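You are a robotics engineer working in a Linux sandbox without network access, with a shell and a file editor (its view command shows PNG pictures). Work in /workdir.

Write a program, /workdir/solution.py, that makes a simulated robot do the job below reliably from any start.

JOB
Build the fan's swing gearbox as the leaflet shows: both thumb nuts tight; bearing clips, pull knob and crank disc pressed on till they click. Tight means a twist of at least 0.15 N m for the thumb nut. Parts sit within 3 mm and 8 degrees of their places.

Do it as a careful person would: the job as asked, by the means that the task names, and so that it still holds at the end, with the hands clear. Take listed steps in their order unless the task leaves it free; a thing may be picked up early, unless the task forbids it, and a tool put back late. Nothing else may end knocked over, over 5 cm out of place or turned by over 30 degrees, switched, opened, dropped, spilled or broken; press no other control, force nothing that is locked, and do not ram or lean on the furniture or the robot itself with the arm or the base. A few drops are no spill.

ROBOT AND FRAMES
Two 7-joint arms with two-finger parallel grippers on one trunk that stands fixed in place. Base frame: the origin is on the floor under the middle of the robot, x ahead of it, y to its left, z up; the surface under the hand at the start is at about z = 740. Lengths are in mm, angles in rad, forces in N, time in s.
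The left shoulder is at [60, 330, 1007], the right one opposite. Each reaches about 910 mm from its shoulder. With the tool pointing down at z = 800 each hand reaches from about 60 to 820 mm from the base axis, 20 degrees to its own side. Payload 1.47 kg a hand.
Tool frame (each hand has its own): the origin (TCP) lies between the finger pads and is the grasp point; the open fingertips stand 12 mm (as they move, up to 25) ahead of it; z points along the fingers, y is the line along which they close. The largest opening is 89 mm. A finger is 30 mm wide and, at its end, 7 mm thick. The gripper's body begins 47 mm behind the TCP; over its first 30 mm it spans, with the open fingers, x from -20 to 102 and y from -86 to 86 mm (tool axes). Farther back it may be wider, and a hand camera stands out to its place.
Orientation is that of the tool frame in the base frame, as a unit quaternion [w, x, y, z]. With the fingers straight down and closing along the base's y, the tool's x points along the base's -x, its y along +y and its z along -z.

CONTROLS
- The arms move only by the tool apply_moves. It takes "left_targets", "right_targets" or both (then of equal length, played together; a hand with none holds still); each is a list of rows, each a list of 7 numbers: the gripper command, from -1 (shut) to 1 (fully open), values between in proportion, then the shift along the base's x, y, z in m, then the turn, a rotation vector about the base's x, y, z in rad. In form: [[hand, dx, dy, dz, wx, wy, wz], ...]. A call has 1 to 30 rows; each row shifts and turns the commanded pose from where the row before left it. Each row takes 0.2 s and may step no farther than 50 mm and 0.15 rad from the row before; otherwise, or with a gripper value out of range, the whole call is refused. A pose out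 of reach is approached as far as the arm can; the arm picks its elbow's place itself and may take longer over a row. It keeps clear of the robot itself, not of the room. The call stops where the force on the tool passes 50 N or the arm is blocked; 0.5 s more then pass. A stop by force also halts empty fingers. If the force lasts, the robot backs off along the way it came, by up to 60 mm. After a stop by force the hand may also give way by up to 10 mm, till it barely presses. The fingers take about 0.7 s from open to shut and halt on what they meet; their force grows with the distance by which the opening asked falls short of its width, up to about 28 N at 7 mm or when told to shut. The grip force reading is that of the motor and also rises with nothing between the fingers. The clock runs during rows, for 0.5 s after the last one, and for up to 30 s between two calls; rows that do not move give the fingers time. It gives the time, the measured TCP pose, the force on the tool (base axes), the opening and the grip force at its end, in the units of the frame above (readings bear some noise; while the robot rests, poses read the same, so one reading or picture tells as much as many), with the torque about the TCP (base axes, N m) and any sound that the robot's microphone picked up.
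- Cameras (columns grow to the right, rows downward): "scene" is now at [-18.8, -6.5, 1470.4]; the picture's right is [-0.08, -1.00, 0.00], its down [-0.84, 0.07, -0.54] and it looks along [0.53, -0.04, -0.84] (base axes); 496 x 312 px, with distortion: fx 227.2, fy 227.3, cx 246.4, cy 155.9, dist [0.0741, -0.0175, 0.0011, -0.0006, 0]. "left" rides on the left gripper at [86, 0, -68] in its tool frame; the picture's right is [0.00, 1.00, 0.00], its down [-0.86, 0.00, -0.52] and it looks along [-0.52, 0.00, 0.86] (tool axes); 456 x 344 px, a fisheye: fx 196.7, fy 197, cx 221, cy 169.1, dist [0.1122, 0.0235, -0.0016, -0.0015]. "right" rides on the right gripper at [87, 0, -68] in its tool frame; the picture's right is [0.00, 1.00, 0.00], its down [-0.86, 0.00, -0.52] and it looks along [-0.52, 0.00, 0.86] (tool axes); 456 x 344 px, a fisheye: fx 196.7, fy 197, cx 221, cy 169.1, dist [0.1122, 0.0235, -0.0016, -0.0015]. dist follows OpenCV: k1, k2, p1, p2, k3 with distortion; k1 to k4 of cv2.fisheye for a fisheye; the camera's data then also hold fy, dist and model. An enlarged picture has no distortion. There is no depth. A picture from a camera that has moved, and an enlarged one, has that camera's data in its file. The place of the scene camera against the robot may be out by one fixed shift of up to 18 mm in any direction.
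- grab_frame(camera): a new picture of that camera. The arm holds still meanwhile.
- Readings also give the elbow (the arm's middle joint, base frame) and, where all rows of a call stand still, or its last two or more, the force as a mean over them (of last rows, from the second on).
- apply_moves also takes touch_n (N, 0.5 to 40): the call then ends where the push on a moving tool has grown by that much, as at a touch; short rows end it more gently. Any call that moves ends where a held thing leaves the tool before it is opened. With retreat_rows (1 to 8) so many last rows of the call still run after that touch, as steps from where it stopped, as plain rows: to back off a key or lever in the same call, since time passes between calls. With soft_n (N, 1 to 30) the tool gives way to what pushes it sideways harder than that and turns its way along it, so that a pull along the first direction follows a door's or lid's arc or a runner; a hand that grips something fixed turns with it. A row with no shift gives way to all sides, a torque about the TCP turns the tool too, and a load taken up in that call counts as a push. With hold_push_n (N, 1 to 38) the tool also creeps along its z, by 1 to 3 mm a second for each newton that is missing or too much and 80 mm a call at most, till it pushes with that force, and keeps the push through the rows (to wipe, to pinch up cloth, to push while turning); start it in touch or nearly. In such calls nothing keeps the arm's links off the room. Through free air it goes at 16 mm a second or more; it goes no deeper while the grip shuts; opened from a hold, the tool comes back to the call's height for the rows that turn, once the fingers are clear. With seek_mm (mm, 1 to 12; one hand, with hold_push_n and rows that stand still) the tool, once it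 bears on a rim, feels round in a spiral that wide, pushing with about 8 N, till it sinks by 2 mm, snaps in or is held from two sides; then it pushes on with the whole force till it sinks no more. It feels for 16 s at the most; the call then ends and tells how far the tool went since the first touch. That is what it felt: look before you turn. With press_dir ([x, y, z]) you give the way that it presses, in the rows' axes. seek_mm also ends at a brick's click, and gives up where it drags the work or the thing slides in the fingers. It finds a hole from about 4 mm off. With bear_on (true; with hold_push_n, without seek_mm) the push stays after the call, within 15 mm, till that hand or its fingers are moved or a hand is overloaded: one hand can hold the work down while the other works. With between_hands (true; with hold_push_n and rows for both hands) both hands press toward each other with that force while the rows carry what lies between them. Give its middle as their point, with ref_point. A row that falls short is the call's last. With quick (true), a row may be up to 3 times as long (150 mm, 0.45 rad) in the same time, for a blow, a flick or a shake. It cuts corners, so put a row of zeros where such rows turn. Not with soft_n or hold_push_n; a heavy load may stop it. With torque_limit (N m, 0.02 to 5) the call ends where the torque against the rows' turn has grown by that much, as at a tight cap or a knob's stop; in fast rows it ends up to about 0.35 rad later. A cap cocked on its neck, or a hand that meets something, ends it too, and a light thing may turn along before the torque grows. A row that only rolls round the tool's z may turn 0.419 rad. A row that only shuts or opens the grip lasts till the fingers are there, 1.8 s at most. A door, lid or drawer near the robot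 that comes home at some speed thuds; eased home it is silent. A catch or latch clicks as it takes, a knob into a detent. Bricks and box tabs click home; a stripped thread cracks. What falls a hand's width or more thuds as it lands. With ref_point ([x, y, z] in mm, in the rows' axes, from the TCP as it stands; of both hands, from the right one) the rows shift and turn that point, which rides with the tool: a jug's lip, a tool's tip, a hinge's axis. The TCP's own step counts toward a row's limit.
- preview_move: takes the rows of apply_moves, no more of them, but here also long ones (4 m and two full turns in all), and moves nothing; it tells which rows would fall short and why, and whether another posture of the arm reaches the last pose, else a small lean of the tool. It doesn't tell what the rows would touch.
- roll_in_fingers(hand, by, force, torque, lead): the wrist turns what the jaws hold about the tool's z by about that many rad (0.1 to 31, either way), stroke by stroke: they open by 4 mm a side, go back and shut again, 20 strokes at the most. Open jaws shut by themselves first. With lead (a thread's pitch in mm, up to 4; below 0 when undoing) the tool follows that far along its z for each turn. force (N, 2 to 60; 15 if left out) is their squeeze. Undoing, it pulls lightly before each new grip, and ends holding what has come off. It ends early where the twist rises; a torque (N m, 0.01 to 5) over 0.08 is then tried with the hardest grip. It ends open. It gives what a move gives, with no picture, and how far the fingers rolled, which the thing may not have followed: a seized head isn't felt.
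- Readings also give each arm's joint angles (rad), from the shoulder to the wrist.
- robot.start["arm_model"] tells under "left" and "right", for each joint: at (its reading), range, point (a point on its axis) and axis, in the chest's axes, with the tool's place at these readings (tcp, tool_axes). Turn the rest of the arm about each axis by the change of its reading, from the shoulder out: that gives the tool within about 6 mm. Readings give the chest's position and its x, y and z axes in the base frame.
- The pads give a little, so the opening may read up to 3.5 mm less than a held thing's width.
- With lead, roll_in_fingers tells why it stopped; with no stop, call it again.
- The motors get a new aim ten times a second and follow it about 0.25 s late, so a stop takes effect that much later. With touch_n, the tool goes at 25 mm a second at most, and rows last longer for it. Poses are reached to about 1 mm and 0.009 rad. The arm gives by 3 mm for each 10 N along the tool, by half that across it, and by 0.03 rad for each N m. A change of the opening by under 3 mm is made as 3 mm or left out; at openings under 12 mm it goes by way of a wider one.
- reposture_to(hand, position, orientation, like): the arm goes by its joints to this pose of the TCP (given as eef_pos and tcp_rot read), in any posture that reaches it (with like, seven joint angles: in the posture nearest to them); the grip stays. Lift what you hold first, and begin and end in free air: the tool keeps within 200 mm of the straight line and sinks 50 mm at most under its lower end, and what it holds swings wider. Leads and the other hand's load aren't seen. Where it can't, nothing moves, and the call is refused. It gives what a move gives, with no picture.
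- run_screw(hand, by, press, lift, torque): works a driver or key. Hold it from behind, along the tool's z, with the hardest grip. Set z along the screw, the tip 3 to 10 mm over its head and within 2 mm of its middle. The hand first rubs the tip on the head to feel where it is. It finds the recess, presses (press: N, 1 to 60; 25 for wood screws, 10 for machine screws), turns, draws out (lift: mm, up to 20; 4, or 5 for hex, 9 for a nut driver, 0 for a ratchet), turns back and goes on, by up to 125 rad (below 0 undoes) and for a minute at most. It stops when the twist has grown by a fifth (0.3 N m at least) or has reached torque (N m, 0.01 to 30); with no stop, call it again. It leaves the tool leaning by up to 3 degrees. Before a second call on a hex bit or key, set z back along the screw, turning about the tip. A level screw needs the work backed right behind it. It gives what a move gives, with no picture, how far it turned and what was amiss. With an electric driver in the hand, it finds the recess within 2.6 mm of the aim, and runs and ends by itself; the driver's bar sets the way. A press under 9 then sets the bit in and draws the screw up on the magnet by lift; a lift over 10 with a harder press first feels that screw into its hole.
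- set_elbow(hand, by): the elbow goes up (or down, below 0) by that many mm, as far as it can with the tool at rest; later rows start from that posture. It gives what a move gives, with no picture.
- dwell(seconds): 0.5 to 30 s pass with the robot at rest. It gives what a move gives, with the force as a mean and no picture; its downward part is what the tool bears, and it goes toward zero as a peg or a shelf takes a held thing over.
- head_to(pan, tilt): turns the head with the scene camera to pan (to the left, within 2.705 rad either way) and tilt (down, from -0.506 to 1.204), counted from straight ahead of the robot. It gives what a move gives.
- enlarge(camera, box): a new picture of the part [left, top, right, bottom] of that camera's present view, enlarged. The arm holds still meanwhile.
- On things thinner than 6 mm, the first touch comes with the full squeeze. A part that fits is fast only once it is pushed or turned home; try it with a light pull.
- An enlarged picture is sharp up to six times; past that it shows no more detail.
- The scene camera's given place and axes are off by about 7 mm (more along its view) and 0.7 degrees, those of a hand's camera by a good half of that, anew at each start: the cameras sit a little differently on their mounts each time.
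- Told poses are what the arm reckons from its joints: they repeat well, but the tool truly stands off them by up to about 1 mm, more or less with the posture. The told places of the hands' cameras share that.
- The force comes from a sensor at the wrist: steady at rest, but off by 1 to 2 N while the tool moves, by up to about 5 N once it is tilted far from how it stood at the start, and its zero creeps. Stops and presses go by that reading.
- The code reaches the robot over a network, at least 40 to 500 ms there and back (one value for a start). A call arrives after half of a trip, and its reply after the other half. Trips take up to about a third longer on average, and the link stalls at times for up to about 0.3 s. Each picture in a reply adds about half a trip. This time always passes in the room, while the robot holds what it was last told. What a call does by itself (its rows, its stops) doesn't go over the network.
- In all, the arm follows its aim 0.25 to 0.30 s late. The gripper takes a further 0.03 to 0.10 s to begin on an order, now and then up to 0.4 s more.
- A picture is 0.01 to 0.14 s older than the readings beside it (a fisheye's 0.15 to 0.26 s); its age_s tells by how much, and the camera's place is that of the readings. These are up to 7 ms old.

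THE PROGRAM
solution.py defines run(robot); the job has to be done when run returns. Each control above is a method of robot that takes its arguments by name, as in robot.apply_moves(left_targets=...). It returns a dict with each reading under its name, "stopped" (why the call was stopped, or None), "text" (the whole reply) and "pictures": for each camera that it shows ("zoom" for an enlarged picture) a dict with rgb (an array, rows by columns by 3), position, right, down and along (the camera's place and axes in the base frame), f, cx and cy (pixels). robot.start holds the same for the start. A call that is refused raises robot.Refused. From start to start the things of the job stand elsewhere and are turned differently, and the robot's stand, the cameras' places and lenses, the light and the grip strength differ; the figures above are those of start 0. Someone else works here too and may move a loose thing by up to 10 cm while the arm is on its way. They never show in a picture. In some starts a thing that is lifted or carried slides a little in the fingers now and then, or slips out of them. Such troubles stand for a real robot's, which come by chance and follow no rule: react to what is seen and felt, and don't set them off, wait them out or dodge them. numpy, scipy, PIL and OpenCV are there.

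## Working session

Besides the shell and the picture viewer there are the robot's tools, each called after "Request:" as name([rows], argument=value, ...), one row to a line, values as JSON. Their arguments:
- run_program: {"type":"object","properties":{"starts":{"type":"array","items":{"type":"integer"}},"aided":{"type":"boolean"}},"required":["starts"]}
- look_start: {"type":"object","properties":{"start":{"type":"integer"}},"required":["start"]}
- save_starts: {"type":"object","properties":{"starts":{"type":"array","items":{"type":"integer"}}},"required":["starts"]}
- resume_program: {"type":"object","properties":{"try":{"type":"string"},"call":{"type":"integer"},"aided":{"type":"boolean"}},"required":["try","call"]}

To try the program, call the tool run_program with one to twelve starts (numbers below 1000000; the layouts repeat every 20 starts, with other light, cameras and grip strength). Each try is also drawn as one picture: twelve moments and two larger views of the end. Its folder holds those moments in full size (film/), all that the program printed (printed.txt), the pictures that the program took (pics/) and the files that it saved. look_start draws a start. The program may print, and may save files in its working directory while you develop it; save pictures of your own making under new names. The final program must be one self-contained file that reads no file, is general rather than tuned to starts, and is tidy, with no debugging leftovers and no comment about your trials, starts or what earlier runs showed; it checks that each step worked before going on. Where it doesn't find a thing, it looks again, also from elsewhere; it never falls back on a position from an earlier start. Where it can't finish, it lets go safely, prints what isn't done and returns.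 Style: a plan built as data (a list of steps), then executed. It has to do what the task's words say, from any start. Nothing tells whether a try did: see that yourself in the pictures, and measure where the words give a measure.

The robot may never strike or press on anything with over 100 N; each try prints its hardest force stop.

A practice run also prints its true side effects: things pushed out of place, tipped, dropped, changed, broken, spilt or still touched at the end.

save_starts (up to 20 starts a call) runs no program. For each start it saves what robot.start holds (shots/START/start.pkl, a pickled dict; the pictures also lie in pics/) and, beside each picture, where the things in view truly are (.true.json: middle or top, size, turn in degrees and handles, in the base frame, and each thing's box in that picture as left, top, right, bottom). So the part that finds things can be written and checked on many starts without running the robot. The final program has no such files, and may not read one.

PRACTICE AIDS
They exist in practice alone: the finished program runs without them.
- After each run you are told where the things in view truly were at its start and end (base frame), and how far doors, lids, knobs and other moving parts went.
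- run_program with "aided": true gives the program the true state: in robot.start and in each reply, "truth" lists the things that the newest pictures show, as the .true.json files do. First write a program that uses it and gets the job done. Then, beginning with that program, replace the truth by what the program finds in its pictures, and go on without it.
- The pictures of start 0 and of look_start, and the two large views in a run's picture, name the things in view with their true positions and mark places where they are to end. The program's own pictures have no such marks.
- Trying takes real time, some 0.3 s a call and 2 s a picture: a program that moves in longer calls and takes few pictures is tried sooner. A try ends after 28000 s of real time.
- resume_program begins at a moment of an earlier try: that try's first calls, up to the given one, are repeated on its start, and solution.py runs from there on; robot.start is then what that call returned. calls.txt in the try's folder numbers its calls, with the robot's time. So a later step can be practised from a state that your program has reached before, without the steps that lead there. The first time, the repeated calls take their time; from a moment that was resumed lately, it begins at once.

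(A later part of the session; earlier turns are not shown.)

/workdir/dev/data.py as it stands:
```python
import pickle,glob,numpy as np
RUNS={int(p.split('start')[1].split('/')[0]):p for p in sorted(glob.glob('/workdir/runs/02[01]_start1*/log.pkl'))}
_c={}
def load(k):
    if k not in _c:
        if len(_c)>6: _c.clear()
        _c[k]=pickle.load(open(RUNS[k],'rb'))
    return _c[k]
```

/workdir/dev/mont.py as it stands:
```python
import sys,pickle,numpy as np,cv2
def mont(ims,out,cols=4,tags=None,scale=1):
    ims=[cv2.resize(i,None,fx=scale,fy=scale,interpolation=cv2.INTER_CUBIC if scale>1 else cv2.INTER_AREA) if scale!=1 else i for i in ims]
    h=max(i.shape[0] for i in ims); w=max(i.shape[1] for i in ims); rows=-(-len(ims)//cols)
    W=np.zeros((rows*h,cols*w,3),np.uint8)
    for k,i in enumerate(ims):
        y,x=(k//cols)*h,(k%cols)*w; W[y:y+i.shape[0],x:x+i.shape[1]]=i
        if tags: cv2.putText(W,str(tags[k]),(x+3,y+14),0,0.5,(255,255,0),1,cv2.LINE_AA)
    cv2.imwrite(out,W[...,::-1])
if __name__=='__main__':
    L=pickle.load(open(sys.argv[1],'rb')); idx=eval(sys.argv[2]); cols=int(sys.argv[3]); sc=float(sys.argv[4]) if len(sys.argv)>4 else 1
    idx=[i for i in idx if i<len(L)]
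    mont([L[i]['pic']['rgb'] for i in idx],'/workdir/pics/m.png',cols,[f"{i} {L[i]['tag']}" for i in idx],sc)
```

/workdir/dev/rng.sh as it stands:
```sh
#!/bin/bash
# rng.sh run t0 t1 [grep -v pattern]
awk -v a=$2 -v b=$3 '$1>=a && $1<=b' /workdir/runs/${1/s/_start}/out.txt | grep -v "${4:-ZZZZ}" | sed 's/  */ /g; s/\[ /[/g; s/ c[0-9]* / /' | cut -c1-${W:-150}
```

```bash
cd /workdir && cat src/i_crew.py dev/harness.py dev/extra.py dev/build.sh
```

```text
# ---------------------------------------------------------------- getting about and finding things

class Scout:
    """Moves the hands over the table, one at a time, and keeps the bench's record up to date."""

    def __init__(self, robot):
        self.robot = robot
        self.sounds = []
        self.hands = [Hand(robot, side, self.sounds) for side in ("left", "right")]
        self.hand = self.hands[0]
        self.bench = None
        self.surveys = 0
        self.last_place = None

    def get_ready(self):
        """Parks the arms, finds the board and the case, and calibrates the hands' cameras on the case."""
        for hand in self.hands:
            above = upright(hand.aim, max(hand.aim[2, 3], hand.parking[2, 3]))
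            hand.move(line(hand.aim, above, 40) + line(above, hand.parking, 45, hand.sweep_to(hand.parking)))
            hand.easy_joints = hand.joints
        self.bench = overview(self.robot)
        for hand in self.hands:
            self.calibrate(hand)
        self.survey()

    def use(self, hand):
        """Makes a hand the working one, and parks the other."""
        if hand is not self.hand:
            self.travel(self.hand.parking)
            self.hand = hand

    def balls(self):
        """The working hand with its load."""
        balls = hand_balls(round(self.hand.opening))
        if self.hand.load:
            points = self.hand.load.points[::3]
            balls = np.r_[balls, np.c_[points, np.zeros(len(points))]]
        return balls

    def cruising_height(self, tool):
        """The height of the TCP at which the hand and its load pass over everything, tilted or not."""
        balls = self.balls()
        tilts = line(upright(tool, tool[2, 3]), tool, 50) + [upright(tool, 0)]
        return self.bench.tallest() + 12 - min((balls[:, :3] @ pose[2, :3] - balls[:, 3]).min() for pose in tilts)

    def raised(self, tool, extra=0.0):
        return shift(Z * max(self.cruising_height(tool) + extra - tool[2, 3], 0)) @ tool

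    def way_to(self, goal):
        """Up, across with the tool pointing down, and down to a goal; the tool tilts only on the spot."""
        hand = self.hand
        if gap_between(hand.aim, goal) < 12:
            return line(hand.aim, goal, 6)
        stride = 25 if hand.load else 45
        for extra in (0, 40, 90, 150, 230):
            start, end = self.raised(hand.aim, extra), self.raised(goal, extra)
            first, last = upright(start, start[2, 3]), upright(end, end[2, 3])
            legs = [line(start, first, stride), line(first, last, stride, hand.sweep_to(last)), line(last, end, stride)]
            if gap_between(start, end) < 1:
                return line(hand.aim, goal, 20)
            if self.bench.clearance(self.balls(), np.array(sum(legs, []))).min() > 0:
                legs = [line(hand.aim, start, 20), *legs, line(end, goal, 20)]
                return [pose for leg in legs for pose in leg + leg[-1:] * (len(leg) > 1)]
        raise Setback("there is no free way for the hand")

    def travel(self, goal):
        if not self.hand.move(self.way_to(goal)):
            self.hand.untangle()
            if not self.hand.move(self.way_to(goal)):
                self.hand.missed.append(goal)
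                raise Setback(f"the {self.hand.side} hand does not get to its goal")

    def rise(self):
        self.travel(self.raised(self.hand.aim))

    def stations(self, place, heights, aheads):
        """A hand, and tool poses from which its camera, at one of the heights, has a place the given ways ahead."""
        found, rank = [], 0
        for aside, height, ways in itertools.product((0, 0.7, -0.7), heights, aheads):
            for hand in [self.hand] if self.hand.load else self.hands:
                seen = hand.mount[:3, 3] + [[-way, aside * height, height] for way in ways]
                balls = self.balls() if hand is self.hand else hand_balls(round(hand.opening))
                for spin in () if hand.load_hides(seen) else SPINS:
                    poses = [with_point_at(spin @ attitude(0), point, place) for point in seen]
                    cost = max(map(hand.strain, poses))
                    if cost < 4 and self.bench.clearance(balls, np.array(poses), limit=15).min() > 10:
                        cost += 0.3 * rank + 0.3 * abs(hand.sweep_to(poses[0])) + (hand is not self.hand)
                        found.append((cost, hand, poses))
            if found and min(cost for cost, _, _ in found) < 1.2 + 0.3 * rank:
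                break
            rank += bool(found)
        if not found:
            raise Setback("a place is out of the cameras' reach")
        return min(found, key=lambda choice: choice[0])[1:]

    def views_of(self, place, size, heights, aheads, screens=()):
        hand, poses = self.stations(place, heights, aheads)
        self.use(hand)
        views = []
        for pose in poses:
            self.travel(pose)
            views.append(self.look(place, size, screens))
        return views

    def look(self, place, size, screens=()):
        hand = self.hand
        return hand.look(place, size, [*screens] + ([hand.load.moved(hand.pose)] if hand.load else []))

    def wide_view(self, place, size):
        return self.views_of(np.r_[place[:2], BOARD_Z], size, (330, 280), ([100], [60], [170], [240]))[0]

    def calibrate(self, hand):
        """Works out how a hand's camera really sits, from views of the case all round."""
        bench = self.bench
        self.use(hand)
        for height in (135, 165, 150):
            views, cases = [], []
            for yaw, tilt in ((90, 0), (90, -25), (45, 0), (150, 0), (-150, 0), (-90, 0)):
                pose = shift(bench.gearbox.pose[:3, 3] + Z * height) @ attitude(MIRROR[hand.side][1, 1] * yaw * DEG, tilt * DEG)
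                if posture(hand.side, pose)[0] > 3 or bench.clearance(self.balls(), pose, limit=25)[0] < 20:
                    continue
                self.travel(pose)
                view = hand.look(carry(bench.gearbox.pose, Z * 15), 200 if views else 240)
                hand.camera.balance(view)
                case = loose_fit(bench.gearbox, view, np.array([0] if views else [0, 3, -3, 177, 180, 183]) * DEG, 25 if views else 40, 1.0)
                if evidence(case, [view])[0] > 0.55:
                    if not views:
                        self.follow_case(case.pose)
                    views.append(view)
                    cases.append(case)
            if len(views) >= 4:
                correction, case, misfit = hand_eye(views, cases)
                if misfit < 0.45:
                    hand.camera.correction = correction
                    self.follow_case(case)
                    return
        raise CannotFinish(f"the {hand.side} camera does not show the gear case clearly")

    def follow_case(self, pose):
        """Takes a better sight of the case as one of the board and the leaflet, too."""
        bench = self.bench
        slide = shift((pose[:3, 3] - bench.gearbox.pose[:3, 3]) * [1, 1, 0])
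        bench.board, bench.leaflet = bench.board.moved(slide), bench.leaflet.moved(slide)
        bench.gearbox.pose = shift([*pose[:2, 3], BOARD_Z]) @ turn(Z * heading(pose[:3, 0]))

    def survey(self, strictness=1.0):
        """Looks over the whole board, each time from other places, and makes a new list of the loose parts."""
        bench = self.bench
        aside = np.array([np.cos(2.4 * self.surveys), np.sin(2.4 * self.surveys), 0]) * 45 * (self.surveys > 0)
        size = 300 if self.surveys else 240
        self.surveys += 1
        views = []
        for row, y in enumerate(np.linspace(-360, 360, 5)):
            for x in (-150, 0, 150)[::(-1) ** row]:
                try:
                    views.append(self.wide_view(carry(bench.board.pose, [x, y, 0]) + aside, size))
                except Setback as setback:
                    print(f"Survey: {setback}.")
        board = refine(refine(bench.board, views, [5, 5, 0, 0, 0, 0.02], 14), views, [2, 2, 0, 0, 0, 0.01], 3)
        bench.leaflet = bench.leaflet.moved(board.pose @ inverse(bench.board.pose))
        bench.board = board
        bench.loose = []
        self.identify(views, strictness)

    def missing(self):
        """The kinds of which a part is neither fitted, nor held, nor known to lie somewhere."""
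        known = [thing.kind for thing in [*self.bench.fitted.values(), *self.bench.loose, self.hand.load] if thing]
        return [kind for kind in KINDS if known.count(kind) < kind.number]

    def identify(self, views, strictness=1.0):
        """Takes a close look at whatever in the views may be a missing part."""
        for kind in self.missing():
            for place in sightings(self.bench, kind, views)[:7]:
                if kind in self.missing() and all(thing.distance(place[None], 3)[0] > 2 for thing in self.bench.loose):
                    try:
                        self.inspect(place, kind, strictness=strictness)
                    except Setback as setback:
                        print(f"Looking for the {kind.name}: {setback}.")

    def inspect(self, place, expected, radius=14, strictness=1.0):
        """Looks closely at a place, and records the missing part that lies there, if any."""
        bench, big = self.bench, expected is COVER
        views = self.views_of(place, 250 if big else 62 + 2 * radius, (240, 200) if big else (170,),
                              ([20, 90], [5, 55], [70, 140], [120, 190])[:3 + big], bench.near(place, 45))
        highest = bench.tallest() if bench.gearbox.distance(place[None], 9)[0] < 8 else BOARD_Z + 6
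        found = []
        for kind in sorted(self.missing(), key=lambda kind: kind is not expected):
            middle = views[0].project(place + grid((14, 14, 0), 1.0))[None]
            if kind is expected or (kind is COVER) == big and sample(views[0].map(likeness, kind.colour), middle).mean() > 0.05:
                score, thing = locate(kind, views, place, 80 if big else radius, highest, bench.has_room)
                if thing and borne_out(thing, views, strictness):
                    found.append((score, thing))
                    if kind is expected and borne_out(thing, views, 1.3):
                        break
        if found:
            bench.loose.append(highest_scoring(found)[1])

    def review(self, place):
        """Brings the record of all that lies round a place up to date."""
        bench = self.bench
        view = self.wide_view(place, 300)
        if view.shows(bench.gearbox.middle, 60):
            self.find_gearbox(view)
        for thing in [thing for thing in bench.loose if view.shows(thing.points).all()]:
            if not borne_out(track(thing, [view], 2), [view], 0.7):
                bench.loose.remove(thing)
        self.identify([view])

    def find_gearbox(self, view):
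        gearbox = self.bench.gearbox
        for aside in (None, 0 * X, 90 * Y, -90 * Y, 80 * X, -80 * X):
            if aside is None:
                seen = track(gearbox, [view], 8)
            else:
                view = self.wide_view(gearbox.middle + aside, 380)
                seen = level_fit(gearbox.moved(shift(aside)), view, np.arange(0, 360, 5) * DEG, 120, 2.0)
            if borne_out(seen, [view]):
                gearbox.pose = seen.pose
                return
        raise CannotFinish("the gearbox is nowhere in sight")

    def searches(self, kind):
        """Looks for a part ever more widely, and pauses after each look."""
        yield
        if self.last_place is not None:
            yield self.inspect(self.last_place, kind, 22)
            yield self.review(self.last_place)
        yield self.survey()
        for x in (-54, -18, 18, 54):
            yield self.inspect(carry(self.bench.gearbox.pose, [x, 0, 20]), kind, 26, 0.9)
        for strictness in (0.9, 0.8):
            yield self.survey(strictness)

    def find(self, kind):
        """The nearest loose part of a kind."""
        for _ in self.searches(kind):
            known = [thing for thing in self.bench.loose if thing.kind is kind]
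            if known:
                return min(known, key=lambda thing: norm(thing.middle - self.hand.pose[:3, 3]))
        raise CannotFinish(f"the {kind.name} is nowhere in sight")

    def spot(self, thing, place, tool):
        """Finds a thing again, looking down on a place of it with the hand turned about as in a tool pose."""
        hand = self.hand
        self.last_place = place
        level = self.raised(upright(tool, place[2] + 50))
        choices = []
        for yaw, (x, y) in itertools.product((0, 0.7, -0.7, 1.5, -1.5), ((70, 0), (30, 0), (20, 115), (20, -115))):
            pose = with_point_at(turn(Z * yaw) @ level, [x, y, level[2, 3] - place[2]], place)
            if not hand.load_hides(carry(inverse(pose), [place])) and self.bench.clearance(self.balls(), pose)[0] > 3:
                choices.append((max(hand.strain(pose), 1.5) + 0.3 * len(choices), pose))
        cost, pose = min(choices + [(12, None)], key=lambda choice: choice[0])
        if pose is None:
            raise Setback(f"there is no good view of the {thing.kind.name}")
        self.travel(pose)
        self.bench.gearbox.pose[2, 3] = BOARD_Z
        self.glance(thing, 7, (2, 2, 0, 0, 0, 0.1))

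    def glance(self, thing, radius=3, spread=(0.5, 0.5, 0, 0, 0, 0.02)):
        """Finds a thing again from where the hand is."""
        bench = self.bench
        view = self.look(thing.middle, 1.9 * thing.kind.shape.reach + 30, bench.near(thing.middle, 45, thing))
        if Outline(view, thing).lengths.sum() < 2.5 * thing.kind.shape.reach and radius < 5:
            return
        seen = track(thing, [view], radius, spread + np.r_[Z, 0 * Z] * 0.05 * (thing is bench.gearbox))
        if not borne_out(seen, [view], 0.75):
            bench.forget(thing)
            raise Setback(f"the {thing.kind.name} is not where it was")
        thing.pose = seen.pose




# ================================================================ development logging
import pickle,time,traceback,builtins,sys
OUT=open('out.txt','w'); LOG=[]; TRUTH={}; T0=time.time(); CLOCK=[0,0]
np.set_printoptions(precision=2,suppress=True,linewidth=200)
def say(*a): builtins.print('%4.0f c%d v%d'%(CLOCK[0],CLOCK[1],len(LOG)-1),*[round(float(x),2) if isinstance(x,(float,np.floating)) else x for x in a],file=OUT,flush=True)
def print(*a): say('PRINT',*a)
class Spy:
    def __init__(s,r): s._r=r; s.start=r.start; s.Refused=r.Refused; s.last=None
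    def __getattr__(s,n):
        def f(**k):
            if n in ('set_elbow','reposture_to'):
                h=[h for h in CREW.hands if h.side==k['hand']][0]; say(n,h.side,'aim',pd(h.aim),'is',pd(h.pose),h.joints,'q7 %.2f'%posture(h.side,h.aim)[1])
            if time.time()-T0>LIMIT: raise RuntimeError('dev time limit')
            r=getattr(s._r,n)(**k); s.last=r; CLOCK[0]=r.get('time_s',CLOCK[0]); CLOCK[1]+=1
            for row in r['text'].splitlines():
                if row.startswith('heard'): say('HEARD',row)
            if r.get('stopped') and 'changed by as much' not in r['stopped']: say('STOPPED',n,r['stopped'][:150])
            if 'seek_mm' in k: say('SEEK',[x[:260] for x in r['text'].splitlines() if not x.startswith(('left','right','chest','head ','time'))][:3])
            if n=='roll_in_fingers': say('ROLL',k,[x for x in r['text'].splitlines() if not x.startswith(('left','right','chest','head ','time'))][:4],r[k['hand']+'_ft_torque'])
            return r
        return f
_look=Camera.look
def look(self,pose,point,size,screens=()):
    v=_look(self,pose,point,size,screens); r=self.robot.last; p=dict(r['pictures']['zoom']); p['rgb']=cv2.imencode('.jpg',p['rgb'][...,::-1],[1,96,cv2.IMWRITE_JPEG_SAMPLING_FACTOR,cv2.IMWRITE_JPEG_SAMPLING_FACTOR_444])[1]
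    f=sys._getframe(1); tag=[]
    while f and len(tag)<2:
        if f.f_code.co_name not in ('look','views_of','w','wide_view'): tag.append(f.f_code.co_name)
        f=f.f_back
    v.index=len(LOG); v.truth=r.get('truth') or []; h=[h for h in CREW.hands if h.side==self.name]
    LOG.append(dict(tag=tag[0],pic=p,hand=self.name,correction=self.correction,gains=self.gains,screens=[(t.kind.name,t.pose) for t in screens],truth=v.truth,P=np.array(point),size=size,fits=[],
        pose=h[0].pose if h else None,opening=h[0].opening if h else 0,load=(h[0].load.kind.name,h[0].load.pose) if h and h[0].load else None,fitted=[(t.kind.name,t.pose) for t in CREW.bench.fitted.values()] if CREW.bench else []))
    return v
Camera.look=look
def err(t,views):
    n='gear case' if t.kind.name=='gearbox' else t.kind.name; m=carry(t.pose,CASE.shape.middle) if n=='gear case' else t.middle
    T=[u for v in views for u in v.truth if n in u['name']]
    return np.round(min((m-u['centre'] for u in T),key=norm),1) if T else '?'
def desc(t,views):
    for v in views: LOG[v.index]['fits'].append((t.kind.name,t.pose))
    return '%s at %s lean %.0f yaw %.1f err %s ev %s'%(t.kind.name,np.round(t.middle,1),t.kind.lean(t.pose)/DEG,heading(t.pose[:3,1])/DEG-90,err(t,views),np.array(evidence(t,views)))
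def hook(owner,name,after):
    f=owner[name] if isinstance(owner,dict) else getattr(owner,name)
    def w(*a,**k):
        t=time.time(); r=f(*a,**k); after(r,time.time()-t,*a); return r
    if isinstance(owner,dict): owner[name]=w
    else: setattr(owner,name,w)
G=globals()
hook(G,'locate',lambda r,t,*a: r[1] and say('  locate',desc(r[1],a[1]),'merit %.1f'%r[0],'OK' if borne_out(r[1],a[1]) else 'no','%.1fs'%t))
hook(G,'track',lambda r,t,*a: say('  track',LOG[-1]['tag'],desc(r,a[1]),'moved',r.middle-a[0].middle))
hook(G,'level_fit',lambda r,t,*a: say('  level_fit',desc(r,[a[1]]),'%.1fs'%t))
hook(G,'loose_fit',lambda r,t,*a: say('  loose_fit',desc(r,[a[1]]),'%.1fs'%t))
hook(G,'hand_eye',lambda r,t,*a: say('hand_eye',r[0][:3,3],rotvec(r[0])*1e3,r[1][:3,3],r[2]))
hook(Scout,'survey',lambda r,t,s: say('SURVEY missing',[k.name for k in s.missing()],'board',s.bench.board.pose[:3,3],heading(s.bench.board.pose[:3,0])/DEG,'leaflet',s.bench.leaflet.pose[:3,3],heading(s.bench.leaflet.pose[:3,0])/DEG,'%.0fs'%t))
_init=Scout.__init__
def init(s,*a): 
    global CREW; CREW=s; _init(s,*a)
Scout.__init__=init
def pd(p): return '%s yaw %.0f tilt %.0f'%(np.round(p[:3,3],1),yaw_of(p)/DEG,tilt_of(p)/DEG)
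def gd(g):
    if not g.hand: return 'none'
    return '%.2f %s w%.0f o%.0f pitch %.0f tip %s tool %s'%(g.cost,g.hand.side,g.width,g.opening,tilt_of(g.hold)/DEG,carry(g.hold,Z*tip_reach(g.width)).round(1),pd(g.part@g.hold))
def incase(h):
    if not CREW.bench: return ''
    p=inverse(CREW.bench.gearbox.pose)@h.pose@(h.load.pose if h.load else shift(Z*tip_reach(h.opening)))
    return ('part %s low %.1f'%(np.round(Thing(h.load.kind,p).middle,1),Thing(h.load.kind,p).lowest)) if h.load else 'tips %s'%np.round(p[:3,3],1)
def rel(a,b,frame): return '%s pitch %.1f'%(np.round((b.middle-a.middle)@frame[:3,:3],1),rotvec(b.pose@inverse(a.pose))@frame[:3,1]/DEG)
hook(G,'choose_grasp',lambda r,t,*a: say(' grasp',a[2].kind.name,gd(r),'%.1fs'%t))
hook(G,'choose_goal',lambda r,t,*a: say(' goal',pd(r@inverse(a[1].load.pose)),'lean %.0f'%(a[1].load.kind.lean(r)/DEG),'%.1fs'%t))
hook(Hand,'feel_to',lambda r,t,h,goal,*a: say('  feel','TOUCH' if r else 'free',incase(h),'miss',np.round(h.pose[:3,3]-goal[:3,3],1),'F',h.force))
hook(Hand,'open_to',lambda r,t,h,o: abs(h.opening-o)>1 and say('  opening',h.opening,'asked',o))
def _cl(seen,t,held,view,pads):
    LOG[view.index]['fits'].append((seen.kind.name,seen.pose))
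    say('  load',rel(held,seen,pads),np.array(evidence(seen,[view])),'err',err(seen,[view]))
hook(G,'in_fingers',_cl)
_sits=Fitter.sits
def sits(s,thing,seat):
    r=_sits(s,thing,seat)
    if getattr(s,'debug_measure',[0])[0] is thing:
        v=s.debug_measure[1]; home=Thing(seat.kind,s.bench.gearbox.pose@seat.pose(0)); desc(thing,v)
        say(' MEASURE',seat.kind.name,r,'miss',np.round((thing.middle-home.middle)@s.bench.gearbox.pose[:3,:3],1),'ang %.1f'%(seat.kind.misfit(thing.pose,home.pose)/DEG),'ev',np.array(evidence(thing,v)),'err',err(thing,v))
    return r
Fitter.sits=sits
_co=carry_out
def carry_out(f,step): say('STEP',step.words,'real %.0f cpu %.0f'%(time.time()-T0,time.process_time())); _co(f,step)
_follow=Hand.follow
def follow(h,path,**k):
    r=_follow(h,path,**k)
    if not k and norm(h.force)>7: say('  force',h.force,incase(h))
    return r
Hand.follow=follow
import os,re
LIMIT=3300
say('cwd',os.getcwd())
def setup(robot): pass
_run=run
def run(robot):
    try: setup(robot); _run(Spy(robot))
    except Exception: say('CRASH',traceback.format_exc()); builtins.print('CRASH')
    finally:
        say('END real %.0f cpu %.0f'%(time.time()-T0,time.process_time())); pickle.dump(LOG,open('log.pkl','wb'))
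NUM=int(round(abs(0)))
def variant(robot):
    import pickle as pk
    return int(re.findall(r'start(\d+)',os.getcwd())[-1]) if re.findall(r'start(\d+)',os.getcwd()) else int(abs(robot.start['left_eef_pos'][0])*10)
_rng=np.random.default_rng(1)
def setup(robot):
    n=variant(robot); say('VARIANT',n,n%4)
    if n%2==0: PLAN[:]=PLAN[6:8]+PLAN[13:]
    else:
        del PLAN[13:]
        if n%4==1: Fitter.rub=lambda s,seat: s.hand.feel_round(3)
        _cl0=Fitter.check_load; _ins=Fitter.insert
        def cl(s):
            _cl0(s); s.ncl=getattr(s,'ncl',9)+1
            if s.ncl==2:
                a=_rng.uniform(0,6.28); r=1.0 if s.hand.load.kind is CLIP else 2.0; e=np.array([np.cos(a),np.sin(a),0])*r
                s.hand.load=s.hand.load.moved(shift(e@s.hand.pose[:3,:3])); say('INJECT true-minus-believed (case)',-e@s.bench.gearbox.pose[:3,:3])
        def ins(s,seat): s.ncl=0; _ins(s,seat)
        Fitter.check_load=cl; Fitter.insert=ins
    hook(Fitter,'rub',lambda r,t,s,seat: say('  RUBBED',incase(s.hand),s.hand.force))
#!/bin/bash
# build.sh [clean|extra]
cd /workdir; cat src/*.py > solution.py
[ "$1" = clean ] || cat dev/harness.py >> solution.py
[ "$1" = extra ] && cat dev/extra.py >> solution.py
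python3 -m py_compile solution.py
```

```bash
cd /workdir && dev/rng.sh 026s125 600 720 | cut -c1-210 | head -50; echo ------; dev/rng.sh 026s121 610 1040 | cut -c1-200 | head -50
```

```text
 605 v93 track measure gearbox at [437.1 0.8 774.3] lean 0 yaw -89.5 err [1.1 0.8 0.3] ev [0.68 0.93 2545.45] moved [-0.56 0.24 0.02]
 605 v93 MEASURE bearing clip True miss [0.2 -0.2 1.7] ang 0.7 ev [0.77 0.83 219.86] err [0.4 0.1 -0.4]
 605 v93 STEP press the first bearing clip home real 781 cpu 134
 611 v94 track glance gearbox at [436.9 0.8 774.4] lean 0 yaw -89.5 err [0.9 0.8 0.4] ev [0.77 0.98 2131.21] moved [-0.19 0.05 -0.12]
 614 v95 track glance gearbox at [436.9 0.5 774.4] lean 0 yaw -89.5 err [0.9 0.5 0.4] ev [0.67 0.73 2250.37] moved [0.06 -0.3 -0.02]
 618 v95 feel free tips [-45.8 19.3 32. ] miss [0.3 -0.6 1. ] F [0. -0.6 -0.4]
 619 v95 feel TOUCH tips [-45.8 19.4 28.2] miss [0.4 -0.6 5.2] F [0.1 -0.4 -0.3]
 621 v95 force [-2.8 1.3 10.5] tips [-45.4 20.1 27.8]
 622 v95 force [-4.3 3.1 17.5] tips [-45.3 20.3 27.6]
 624 v95 HEARD heard: snap
 624 v95 force [-6.9 3.5 22.4] tips [-45.4 20.1 26.8]
 632 v97 track measure gearbox at [437.3 0.5 774.3] lean 0 yaw -89.6 err [1.3 0.5 0.3] ev [0.69 0.95 2530.18] moved [0.41 -0.02 -0.07]
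 632 v97 MEASURE bearing clip True miss [0. -0.2 0.7] ang 0.6 ev [0.78 0.75 164.49] err [0.8 0. 0.6]
 632 v97 STEP put on the second bearing clip real 816 cpu 135
 632 v97 grasp bearing clip none 0.1s
 632 v97 grasp bearing clip 5.95 left w19 o33 pitch 75 tip [0.4 0. 13.2] tool [269.2 355.7 776.8] yaw -36 tilt -15 5.0s
 652 v98 track glance bearing clip at [280.7 346.4 752.4] lean 90 yaw -36.1 err [0.7 0.4 0.4] ev [0.81 0.93 120.99] moved [0.36 -1.1 0. ]
 658 v98 feel free tips [-352.2 -158.7 30.9] miss [1.5 0.6 14.6] F [0.2 -0.4 -0.3]
 658 v99 track glance bearing clip at [280.5 346.4 752.4] lean 90 yaw -36.0 err [0.5 0.4 0.4] ev [0.84 0.94 119.09] moved [-0.18 -0.01 0. ]
 659 v99 feel free tips [-352.4 -158.8 29.2] miss [1.5 0.8 24. ] F [0.2 -0.4 -0.3]
 662 v99 PRINT Trying to put on the second bearing clip: the fingers did not shut on the bearing clip.
 663 v99 set_elbow left aim [269.4 354.6 842.4] yaw -36 tilt -15 is [270.6 355.3 866.4] yaw -36 tilt -15 [0.61 -1.85 -1.1 3.07 -1.1 1.62 3.06] q7 -1.9
 669 v100 track review bearing clip at [280.1 346.9 752.4] lean 90 yaw -35.7 err [0.1 0.9 0.4] ev [0.79 0.64 135.26] moved [-0.45 0.47 0. ]
 669 v100 grasp bearing clip none 0.1s
 669 v100 grasp bearing clip 8.45 left w19 o33 pitch 75 tip [0.4 0. 13.2] tool [269.4 354.6 776.8] yaw -36 tilt -15 5.0s
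 677 v101 track glance bearing clip at [280.5 346.3 752.4] lean 90 yaw -36.4 err [0.5 0.3 0.4] ev [0.79 0.93 121.15] moved [-0.04 -0.15 0. ]
 682 v101 feel free tips [-351.8 -159. 31.8] miss [1.3 0.5 15.5] F [-0.1 -0.6 0. ]
 682 v102 track glance bearing clip at [280. 346.6 752.4] lean 90 yaw -36.1 err [-0. 0.6 0.4] ev [0.85 0.94 119.09] moved [-0.5 0.31 0. ]
 683 v102 feel free tips [-351.8 -158.9 28.9] miss [2. 0.3 23.7] F [0.1 -0.2 -0.3]
 686 v102 PRINT Trying to put on the second bearing clip: the fingers did not shut on the bearing clip.
 687 v102 set_elbow left aim [268.8 354.7 842.4] yaw -36 tilt -15 is [270. 355.5 866.7] yaw -36 tilt -15 [0.61 -1.86 -1.11 3.07 -1.1 1.63 3.05] q7 -1.
 693 v103 track review bearing clip at [280.1 346.9 752.4] lean 90 yaw -35.6 err [0.1 0.9 0.4] ev [0.79 0.66 134.87] moved [0.08 0.33 0. ]
 693 v103 grasp bearing clip none 0.1s
 693 v103 grasp bearing clip 9.92 left w19 o33 pitch -105 tip [-2.5 0. 12.4] tool [279.9 346.7 779. ] yaw 144 tilt -15 5.8s
 706 v104 track glance bearing clip at [280. 346.6 752.4] lean 90 yaw -216.3 err [0. 0.6 0.4] ev [0.8 0.77 164.21] moved [0.06 0.02 0. ]
 711 v104 feel free tips [-352. -159.8 16.2] miss [0.2 0.8 -0.1] F [-0.2 -0.1 -0.1]
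 711 v105 track glance bearing clip at [280. 346.5 752.4] lean 90 yaw -215.8 err [-0. 0.5 0.4] ev [0.8 0.94 144.63] moved [-0.06 -0.13 0. ]
 713 v105 feel free tips [-351.7 -159.7 7.1] miss [0.3 0.7 -0.3] F [-0.3 -0.7 -0.5]
 714 v105 opening 18.4 asked 11.6
 719 v106 load [-0.1 -0. -0.1] pitch 0.0 [0.84 0.88 79.08] err [-0.1 0.2 0.3]
 719 v106 goal [442.6 339.3 778.6] yaw -0 tilt -15 lean 90 0.1s
------
 610 v87 force [-1.1 1.4 9.7] tips [-46.1 20. 27.8]
 612 v87 HEARD heard: snap
 612 v87 force [-4.1 4.2 16.8] tips [-46.3 19.7 26.7]
 621 v89 track measure gearbox at [536. 50.1 774. ] lean 0 yaw -89.0 err [0. 0.1 0. ] ev [0.72 0.98 2648.22] moved [0.52 -0.23 -0.34]
 621 v89 MEASURE bearing clip True miss [-0. 0.1 0.4] ang 1.6 ev [0.79 0.78 162.03] err [0.2 -0.2 -0. ]
 621 v89 STEP put on the second bearing clip real 814 cpu 132
 621 v89 grasp bearing clip none 0.0s
 621 v89 grasp bearing clip 10.09 left w19 o33 pitch -120 tip [-1.6 0. 7.7] tool [673.8 318. 783.2] yaw 60 tilt 13 4.0s
 631 v90 track glance bearing clip at [671.3 309.9 758.9] lean 133 yaw 63.0 err [117.3 212.9 -9.1] ev [0.1 -0. 151.69] moved [1.54 -1.27 0. ]
 631 v90 PRINT Trying to put on the second bearing clip: the bearing clip is not where it was.
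 636 v91 track review yellow double gear at [692.1 166.3 751.9] lean 0 yaw -145.5 err [0.1 0.3 -0.1] ev [0.8 0.59 321.17] moved [-0.37 0.58 0. ]
 636 v91 track review short brass axle at [612.4 221.4 765. ] lean 0 yaw -121.2 err [0.4 0.4 0. ] ev [0.61 0.57 53.65] moved [0.53 0.51 0. ]
 636 v91 track review long steel axle at [611.4 265.1 775. ] lean 0 yaw 0.0 err [-0.6 0.1 0. ] ev [0.58 0.38 65.76] moved [-0.53 0.34 0. ]
 636 v91 track review long steel axle at [611.8 308.6 775. ] lean 0 yaw -0.0 err [-0.2 -0.4 0. ] ev [0.55 0.32 77.56] moved [-0.03 -0.27 0. ]
 654 v94 track review short brass axle at [612.1 221.3 765. ] lean 0 yaw -121.2 err [0.1 0.3 0. ] ev [0.62 0.5 53.76] moved [0.29 0.46 0. ]
 654 v94 track review long steel axle at [611.1 265.2 775. ] lean 0 yaw 0.0 err [-0.9 0.2 0. ] ev [0.54 0.36 66. ] moved [-0.77 0.43 0. ]
 654 v94 track review long steel axle at [611.6 308.6 775. ] lean 0 yaw -0.0 err [-0.4 -0.4 0. ] ev [0.56 0.31 77.79] moved [-0.23 -0.23 0. ]
 746 v111 locate gear cover at [586.4 -173.6 761.4] lean 0 yaw 89.7 err [-0.6 1.4 0.4] ev [0.92 0.96 1420.93] merit 37.6 OK 6.9s
 757 v113 locate large red gear at [400.9 -93.9 757.3] lean 0 yaw -57.0 err [-1.1 1.1 0.3] ev [0.69 0.67 473.8 ] merit 12.5 OK 2.3s
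 772 v115 locate yellow double gear at [692.6 165.8 751.9] lean 0 yaw -107.5 err [0.6 -0.2 -0.1] ev [0.7 0.48 582.55] merit 13.0 OK 3.1s
 796 v117 locate white worm wheel at [458.5 -218.7 765. ] lean 84 yaw -11.4 err [-173.5 -250.7 9. ] ev [0.4 0.29 414.7 ] merit 2.5 no 1.8s
 796 v117 locate pull knob at [458. -210.7 758.4] lean 90 yaw -102.9 err [-0. 0.3 0.4] ev [0.73 0.76 436.31] merit 14.1 OK 2.3s
 796 v117 locate gear spacer at [456.6 -216.5 754.4] lean 90 yaw 76.7 err [24.6 -639.5 -1.6] ev [0.55 0.04 203.4 ] merit 2.3 no 0.9s
 821 v119 locate white worm wheel at [630.8 33.2 756.5] lean 0 yaw -0.0 err [-1.2 1.2 0.5] ev [0.64 0.62 565.82] merit 13.1 OK 4.3s
 832 v121 locate crank disc at [513. -97. 756.9] lean 0 yaw 87.9 err [-1. 1. -0.1] ev [0.74 0.81 466.52] merit 16.1 OK 10.4s
 851 v123 locate thumb nut at [319. -288.7 749.4] lean 45 yaw 0.0 err [-1. 0.3 -0.6] ev [0.73 0.76 292.16] merit 10.3 OK 1.5s
 860 v125 locate thumb nut at [643.4 -144.7 754.4] lean 0 yaw -201.0 err [-0.6 1.3 0.4] ev [0.68 0.73 313.5 ] merit 11.4 OK 2.4s
 869 v127 locate clutch sleeve at [312.1 16.8 747.9] lean 90 yaw 5.5 err [-0.9 0.8 0.9] ev [0.74 0.82 175.7 ] merit 9.4 OK 1.0s
 885 v129 locate bearing clip at [352.2 200.5 752.3] lean 90 yaw -56.4 err [0.2 -0.5 0.3] ev [0.74 0.77 254.35] merit 11.0 OK 5.3s
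 899 v131 locate short brass axle at [611.9 220.8 765. ] lean 0 yaw -256.0 err [-0.1 -0.2 -0. ] ev [0.82 0.89 99.58] merit 8.6 OK 1.9s
 907 v133 locate long steel axle at [612. 264.8 775. ] lean 0 yaw -75.6 err [0. -0.2 0. ] ev [0.84 0.57 128.71] merit 8.2 OK 1.5s
 913 v135 locate long steel axle at [612.1 308.7 775. ] lean 0 yaw -0.0 err [0.1 -0.3 -0. ] ev [0.82 0.55 128.61] merit 7.8 OK 2.0s
 926 v137 locate gear spacer at [432. 422.7 756.4] lean 0 yaw -0.1 err [0. -0.3 0.4] ev [0.84 0.87 247.61] merit 13.8 OK 1.7s
 926 v137 SURVEY missing [] board [502.13 49.56 748. ] 0.02 leaflet [767.17 93.39 740. ] 10.72 238s
 926 v137 grasp bearing clip none 0.3s
 926 v137 grasp bearing clip 5.53 left w19 o33 pitch 75 tip [0.4 0. 13.2] tool [344.5 212. 776.8] yaw -56 tilt -15 5.9s
 937 v138 track glance bearing clip at [352.5 200.6 752.3] lean 90 yaw -55.5 err [0.5 -0.4 0.3] ev [0.64 0.93 120.84] moved [0.31 0.08 0. ]
 943 v138 feel free tips [-161.1 -184.3 15.4] miss [0.8 1. -0.8] F [-0.2 0. 0.1]
 943 v139 track glance bearing clip at [352.4 200.8 752.3] lean 90 yaw -56.0 err [0.4 -0.2 0.3] ev [0.85 0.94 117.2 ] moved [-0.12 0.19 0. ]
 945 v139 feel TOUCH tips [-161.1 -184.9 4.3] miss [0.3 0.8 -0.8] F [0.1 -0.1 0.4]
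 948 v139 opening 18.4 asked 11.6
 951 v140 load [0.2 -0. 0.2] pitch -0.0 [0.83 0.88 74.69] err [-0.1 0.1 0. ]
 951 v140 goal [420.4 14.4 776.2] yaw 15 tilt 57 lean 18 0.2s
 970 v140 feel free part [38.4 -134.7 21.1] low 14.2 miss [-0. -0.2 0.2] F [-0.4 0.3 0.1]
 970 v141 load [0. 0. 0.] pitch -0.0 [0.88 0.86 74.69] err [0. 0.3 -0.9]
 973 v141 feel TOUCH part [38.5 -134.6 6.7] low -0.2 miss [0.1 -0.3 2.8] F [-0.3 0.2 0.5]
 984 v143 locate bearing clip at [404.1 10. 753.8] lean 0 yaw -164.8 err [0.1 0. -0.2] ev [0.71 0.85 205.32] merit 10.6 OK 5.5s
 984 v143 grasp bearing clip 1.02 left w19 o33 pitch -0 tip [-6. 0. 3.9] tool [409.9 11.6 776.9] yaw -165 tilt 0 0.1s
1000 v144 track glance bearing clip at [404. 9.1 753.8] lean 0 yaw -163.8 err [-0. -0.9 -0.2] ev [0.76 0.86 95.18] moved [-0.14 -0.91 0. ]
1005 v144 feel free tips [36.4 -127. 16. ] miss [0.1 0.6 -0.1] F [-0.1 0. 0.2]
```

```bash
cd /workdir && dev/rng.sh 026s123 700 860 | cut -c1-210 | head -70
```

```text
 711 v98 track glance gearbox at [589.1 0.3 774.5] lean 0 yaw -90.5 err ? ev [0.76 0.95 2267.59] moved [-0.17 -0.22 -0.05]
 714 v99 load [-0.1 -0. -0.1] pitch 0.0 [0.81 0.58 74.77] err [1. 0.1 0.5]
 718 v99 feel free part [-46.2 -19. 29.4] low 23.5 miss [0.1 -0.2 -0.2] F [0.3 -0.7 -0.8]
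 718 v100 track glance gearbox at [589. 0.3 774.5] lean 0 yaw -90.6 err ? ev [0.64 0.66 1737.14] moved [-0.09 -0.01 0.1 ]
 718 v101 load [-0.1 0. -0.1] pitch 0.0 [0.8 0.88 74.78] err [0.6 -0.3 0.4]
 718 v101 INJECT true-minus-believed (case) [0.79 -0.61 0. ]
 722 v101 feel TOUCH part [-46. -18.9 25.1] low 19.2 miss [0.2 -0.5 6.5] F [0.4 -0.8 -0.3]
 727 v101 RUBBED part [-45.5 -18.5 25. ] low 19.1 [-0.4 -1.4 2.8]
 728 v101 feel TOUCH part [-45.7 -18.7 25. ] low 19.1 miss [0.2 -0.3 7.8] F [-0.2 -0.4 -0.3]
 731 v101 feel TOUCH part [-48.2 -18.9 25.1] low 19.3 miss [-0.1 0.4 6.5] F [0.2 -0.8 -0.8]
 737 v101 RUBBED part [-48.3 -18.5 25.2] low 19.3 [-0.6 -0.1 3.4]
 738 v101 feel TOUCH part [-48.7 -18.6 25.1] low 19.3 miss [0.3 0.5 8. ] F [0. -0.2 0.1]
 741 v101 feel TOUCH part [-44.7 -19.8 24.9] low 18.9 miss [-0.7 -0.3 6.3] F [0.2 -0.6 -0.5]
 747 v101 RUBBED part [-45. -19.7 24.9] low 19.0 [0.5 -1.6 2. ]
 748 v101 feel TOUCH part [-45.6 -20. 25.1] low 19.2 miss [-0.2 0.8 8. ] F [0.3 -0.3 -0.1]
 750 v101 feel TOUCH part [-48.2 -18.3 24.9] low 19.0 miss [0.5 -0.8 6.3] F [-0.1 -0.5 -0.5]
 756 v101 RUBBED part [-48. -18. 24.9] low 19.0 [0.2 -1.1 2.9]
 757 v101 feel TOUCH part [-48.2 -18.1 24.9] low 19.0 miss [0.2 0. 7.8] F [0.1 -0.2 0.1]
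 760 v101 feel TOUCH part [-45.3 -19.3 25.1] low 19.2 miss [-0.2 1.3 6.5] F [0.1 -0.4 -0.6]
 766 v101 RUBBED part [-44.9 -19.7 25.1] low 19.2 [0.1 -0.3 1.9]
 767 v101 feel TOUCH part [-45.1 -19.8 25.1] low 19.2 miss [-0.5 -0.2 8. ] F [0.1 -0.5 0.1]
 770 v101 feel TOUCH part [-49.5 -18.3 25. ] low 19.1 miss [0.5 -0.8 6.4] F [0.2 -0.6 -0.7]
 776 v101 RUBBED part [-49.9 -17.9 25. ] low 19.1 [-0.8 -0.3 3.9]
 777 v101 feel TOUCH part [-50.6 -18. 25. ] low 19.1 miss [0.3 1.1 7.9] F [-0.3 0. 0.5]
 780 v101 feel TOUCH part [-41.9 -18.9 25.1] low 19.2 miss [0.2 -0.8 6.5] F [-0.1 -0.3 -0.5]
 786 v101 RUBBED part [-42.1 -19.3 24.9] low 19.0 [0.5 -1.4 1.8]
 786 v101 feel TOUCH part [-42.2 -19.7 24.9] low 19.0 miss [-0.8 0.4 7.6] F [0.4 -0.4 -0.2]
 789 v101 feel TOUCH part [-51.4 -18.7 25.1] low 19.1 miss [0.4 -0.1 6.5] F [0.4 -0.3 -0.2]
 795 v101 RUBBED part [-51.9 -18.3 25.1] low 19.2 [-1.2 0.5 3.5]
 796 v101 feel TOUCH part [-52.2 -18.8 25. ] low 19.0 miss [-0.1 0.8 7.9] F [0. -0.3 0.1]
 800 v101 feel TOUCH part [-40.9 -18.6 22.9] low 17.0 miss [0.3 -0.5 4.3] F [0.5 -0.3 -0.3]
 805 v101 RUBBED part [-41.4 -18.5 22.8] low 16.9 [-0.2 -0.8 2.5]
 807 v101 feel TOUCH part [-41.7 -18.3 22.8] low 16.9 miss [0.3 0.8 5.6] F [0.5 -0.9 0.5]
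 809 v101 feel TOUCH part [-41.5 -18.3 22.7] low 16.8 miss [-0.1 -0.1 3.8] F [0.1 -0.7 -0.3]
 811 v101 feel TOUCH part [-40.5 -18.9 22.7] low 16.8 miss [-0.7 -0.9 4. ] F [0.7 -0.2 -0.5]
 814 v101 feel TOUCH part [-41. -18.8 22.5] low 16.6 miss [0.1 0.5 3.7] F [0.3 -0.4 -0.4]
 822 v103 track measure gearbox at [589.5 0.4 774.7] lean 0 yaw -90.6 err ? ev [0.65 0.61 2541.98] moved [0.44 0.15 0.13]
 822 v103 MEASURE bearing clip True miss [0.2 -0.9 0.3] ang 2.3 ev [0.3 0.01 222.87] err [1.1 11.8 5.6]
 822 v103 PRINT Trying to put on the second bearing clip: the bearing clip is not in its seat.
 826 v104 track review gearbox at [589.6 0.3 774.7] lean 0 yaw -90.6 err ? ev [0.67 0.72 2319.29] moved [0.13 -0.17 0. ]
 826 v104 track review white worm wheel at [715.8 29.3 756.5] lean 0 yaw -67.7 err [0.8 0.3 0.5] ev [0.74 0.73 268.57] moved [1.23 -1.13 0. ]
 826 v104 track review pull knob at [520.5 -42.5 758.4] lean 90 yaw 75.8 err [0.5 -0.5 0.4] ev [0.63 0.9 227.96] moved [3.33 -1.08 0. ]
 826 v104 track review clutch sleeve at [683.9 -35.8 752.5] lean 0 yaw -23.9 err [0.9 0.2 0.5] ev [0.8 0.92 132.01] moved [0.85 -0.83 0. ]
 826 v104 track review short brass axle at [662.2 170.9 765. ] lean 0 yaw -254.9 err [0.2 -0.1 0. ] ev [0.54 0.66 83.56] moved [-0.02 -0.25 0. ]
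 832 v106 locate bearing clip at [569.6 35.1 763.1] lean 90 yaw -9.7 err [0.6 0.1 0.1] ev [0.76 0.71 218.12] merit 9.2 OK 15.4s
 832 v106 grasp bearing clip none 0.2s
 832 v106 grasp bearing clip 4.41 left w9 o23 pitch -52 tip [-0. -9.7 0.5] tool [570. 25.4 792.4] yaw -88 tilt 37 3.8s
```

```bash
cd /workdir && grep -n "locate bearing clip" runs/026_start121/out.txt | head -5 | cut -c1-220; cat dev/t_one.py; cat dev/t_tilt.py; cat dev/lib.py | head -70
```

```text
24: 223 c101 v35   locate bearing clip at [681.8 184.1 751.6] lean 43 yaw 0.8 err [  13.8 -124.9   -0.4] ev [  0.37   0.2  264.69] merit 0.9 no 19.1s
35: 351 c143 v49   locate bearing clip at [667.9 308.8 752.3] lean 90 yaw -118.9 err [-0.1 -0.2  0.3] ev [  0.74   0.84 262.96] merit 11.7 OK 14.3s
36: 365 c149 v51   locate bearing clip at [669.7 311.2 758.9] lean 133 yaw 59.8 err [1.7 2.2 6.9] ev [  0.44   0.74 306.53] merit 5.5 OK 8.7s
79: 536 c232 v76   locate bearing clip at [442.4 330.2 753.8] lean 0 yaw 60.4 err [-0.6  0.2 -0.2] ev [  0.71   0.88 204.95] merit 10.7 OK 8.0s
134: 885 c396 v129   locate bearing clip at [352.2 200.5 752.3] lean 90 yaw -56.4 err [ 0.2 -0.5  0.3] ev [  0.74   0.77 254.35] merit 11.0 OK 5.3s
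"""t_one.py run:view:kind ..."""
import sys; sys.path.insert(0,'/workdir/dev')
import lib
from lib import *
ims=[]
for spec in sys.argv[1:]:
    run,i,kn=spec.split(':'); run=run.replace('s','_start'); i=int(i); L=nlog(run); B=bench_of_run(run,L)
    views=[NV(L[i-1]),NV(L[i])]; kind=[k for k in KINDS if kn in k.name][0]; e=L[i]
    t=min([t for v in views for t in v.truth if kn in t['name']],key=lambda t:norm(t['centre']-e['P']),default=dict(centre=e['P'],tilt=-1))
    seen=[]; m0=lib.merit
    def m(f,v): r=m0(f,v); seen.append((r,len(seen),f)); return r
    lib.merit=m
    sc,f=locate(kind,views,e['P'],80 if kind is COVER else (e['size']-62)/2,754,B.has_room); lib.merit=m0
    print(spec,'->',round(sc,1),t['centre'],t['tilt'],len(seen),'WIN',(f.middle-t['centre']).round(1),kind.lean(f.pose)/DEG,np.array(evidence(f,views)))
    for r,n,g in [x for x in sorted(seen,key=lambda x:-x[0]) if kind.lean(x[2].pose)<float(__import__('os').environ.get('LEAN',9))][:7]: print('  ',n,round(r,1),(g.middle-t['centre']).round(1),'lean %.0f low %.1f'%(kind.lean(g.pose)/DEG,g.lowest),np.array(evidence(g,views)))
    if 'LEAN' in __import__('os').environ: f=max([x for x in seen if kind.lean(x[2].pose)<1],key=lambda x:x[0])[2]
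    ims+=[draw(v,fs,(e['P'],2.6*kind.shape.reach+10),260) for v in views for fs in ([],[f])]
mont(ims,'/workdir/pics/m.png',4,['']*len(ims))
import sys; sys.path.insert(0,'/workdir/dev')
from lib import *
import re
for f in sorted(glob.glob('/workdir/runs/%s/out.txt'%sys.argv[1])):
    rows=open(f).read().splitlines()
    for i,r in enumerate(rows):
        m=re.search(r' grasp .* (left|right) .*tool \[(.*)\] yaw (\S+) tilt (\S+)',r)
        if m and float(m[4])>35:
            p=shift(np.array(m[2].split(),float))@attitude(float(m[3])*DEG,float(m[4])*DEG)
            nxt=[]
            for q in rows[i+1:]:
                if ' grasp ' in q or 'MEASURE' in q: break
                nxt.append(q)
            up=shift(Z*75)@p
            print(f[14:17]+f[-11:-8],m[1][0],p[:2,3].round(),m[3],m[4],*[np.array(posture(m[1],x)) for x in (upright(up,up[2,3]),up,p)],'elbow',sum('set_elbow' in q for q in nxt),'repost',sum('reposture' in q for q in nxt))
import glob,sys,time,pickle
exec(compile(''.join(open(f).read() for f in sorted(glob.glob('/workdir/src/*.py'))),'/workdir/dev/_all.py','exec'))
open('/workdir/dev/_all.py','w').write(''.join(open(f).read() for f in sorted(glob.glob('/workdir/src/*.py'))))
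from data import *
from mont import mont
np.set_printoptions(precision=2,suppress=True,linewidth=200)
cv2.setNumThreads(1)
BY={k.name:k for k in KINDS}
def draw(view,things,crop=None,size=300,colour=(255,0,255)):
    """crop: (centre3d, mm)"""
    if crop is not None:
        c=view.project(np.array(crop[0],float)); h=crop[1]/2*view.scale(np.array(crop[0],float))
    else: c=view.size/2; h=view.size.max()/2
    s=size/(2*h); M=np.array([[s,0,-(c[0]-h)*s],[0,s,-(c[1]-h)*s]])
    im=cv2.warpAffine(np.clip(view.rgb,0,255).astype(np.uint8),M,(size,size),flags=cv2.INTER_CUBIC)
    for t in things:
        if t is None: continue
        for p in Outline(view,t).pixels:
            q=np.round(M@np.r_[p,1]).astype(int)
            if 0<=q[0]<size and 0<=q[1]<size: im[q[1],q[0]]=colour; im[q[1],max(q[0]-1,0)]=colour
    return im
def truth_of(L):
    T=[]
    for e in [L[0]['start']]+L:
        for t in e['truth'] or []:
            if not any(u['name']==t['name'] and norm(np.subtract(u['centre'],t['centre']))<20 for u in T): T.append(t)
    return T
try:
    CAL=pickle.load(open('/workdir/dev/cal.pkl','rb')); BLUE=pickle.load(open('/workdir/dev/blue.pkl','rb'))
except Exception: pass
def VW(k,e,screens=()): return View(e['pic'],CAL[k,e['hand']],BOARD_BLUE/BLUE[k,e['hand']],screens)
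def case_of(L):
    red=[t for t in truth_of(L) if 'red gear' in t['name']][0]; return np.array([red['centre'][0]+135,red['centre'][1]+145,748])
# ---- new-format logs
ALL={**BY,**{k.name:k for k in (CASE,BOARD,FIXTURES,LEAFLET)}}
def nlog(name):
    p=glob.glob('/workdir/runs/%s*/log.pkl'%name); assert len(p)>=1,p
    return pickle.load(open(sorted(p,key=len)[0],'rb'))
def gearbox_of(e,pose):
    b=Bench(None,None,Thing(CASE,pose))
    for i,(n,p) in enumerate(e['fitted']): b.record(i,Thing(ALL[n],pose@p))
    return b.gearbox
def thing_of(e,n,p):
    if n=='fingers': return Thing(Kind('fingers','black',finger_shape(round(e['opening'],1))),p)
    if n=='gearbox': return gearbox_of(e,p)
    return Thing(ALL[n],p)
def NV(e):
    p=dict(e['pic']); p['rgb']=cv2.imdecode(p['rgb'],1)[...,::-1]
    v=View(p,e['correction'],e['gains'],[thing_of(e,*s) for s in e['screens']]); v.truth=e['truth']; return v
def ntruth(L):
    T=[]
    for e in L:
        for t in e['truth'] or []:
            if not any(u['name']==t['name'] and norm(np.subtract(u['centre'],t['centre']))<20 for u in T): T.append(t)
    return T

import re
def bench_of_run(run,L):
    r=[x for x in open('/workdir/runs/%s/out.txt'%run) if 'SURVEY' in x][0]
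    m=re.search(r'board \[(.*?)\] (\S+) leaflet \[(.*?)\] (\S+)',r)
    f=lambda k,a,b: Thing(k,shift(np.array(a.split(),float))@turn(Z*float(b)*DEG))
    board=f(BOARD,m[1],m[2])
    return Bench(board,f(LEAFLET,m[3],m[4]),Thing(CASE,board.pose@shift([35,0,0])@turn(-Z*np.pi/2)))
```

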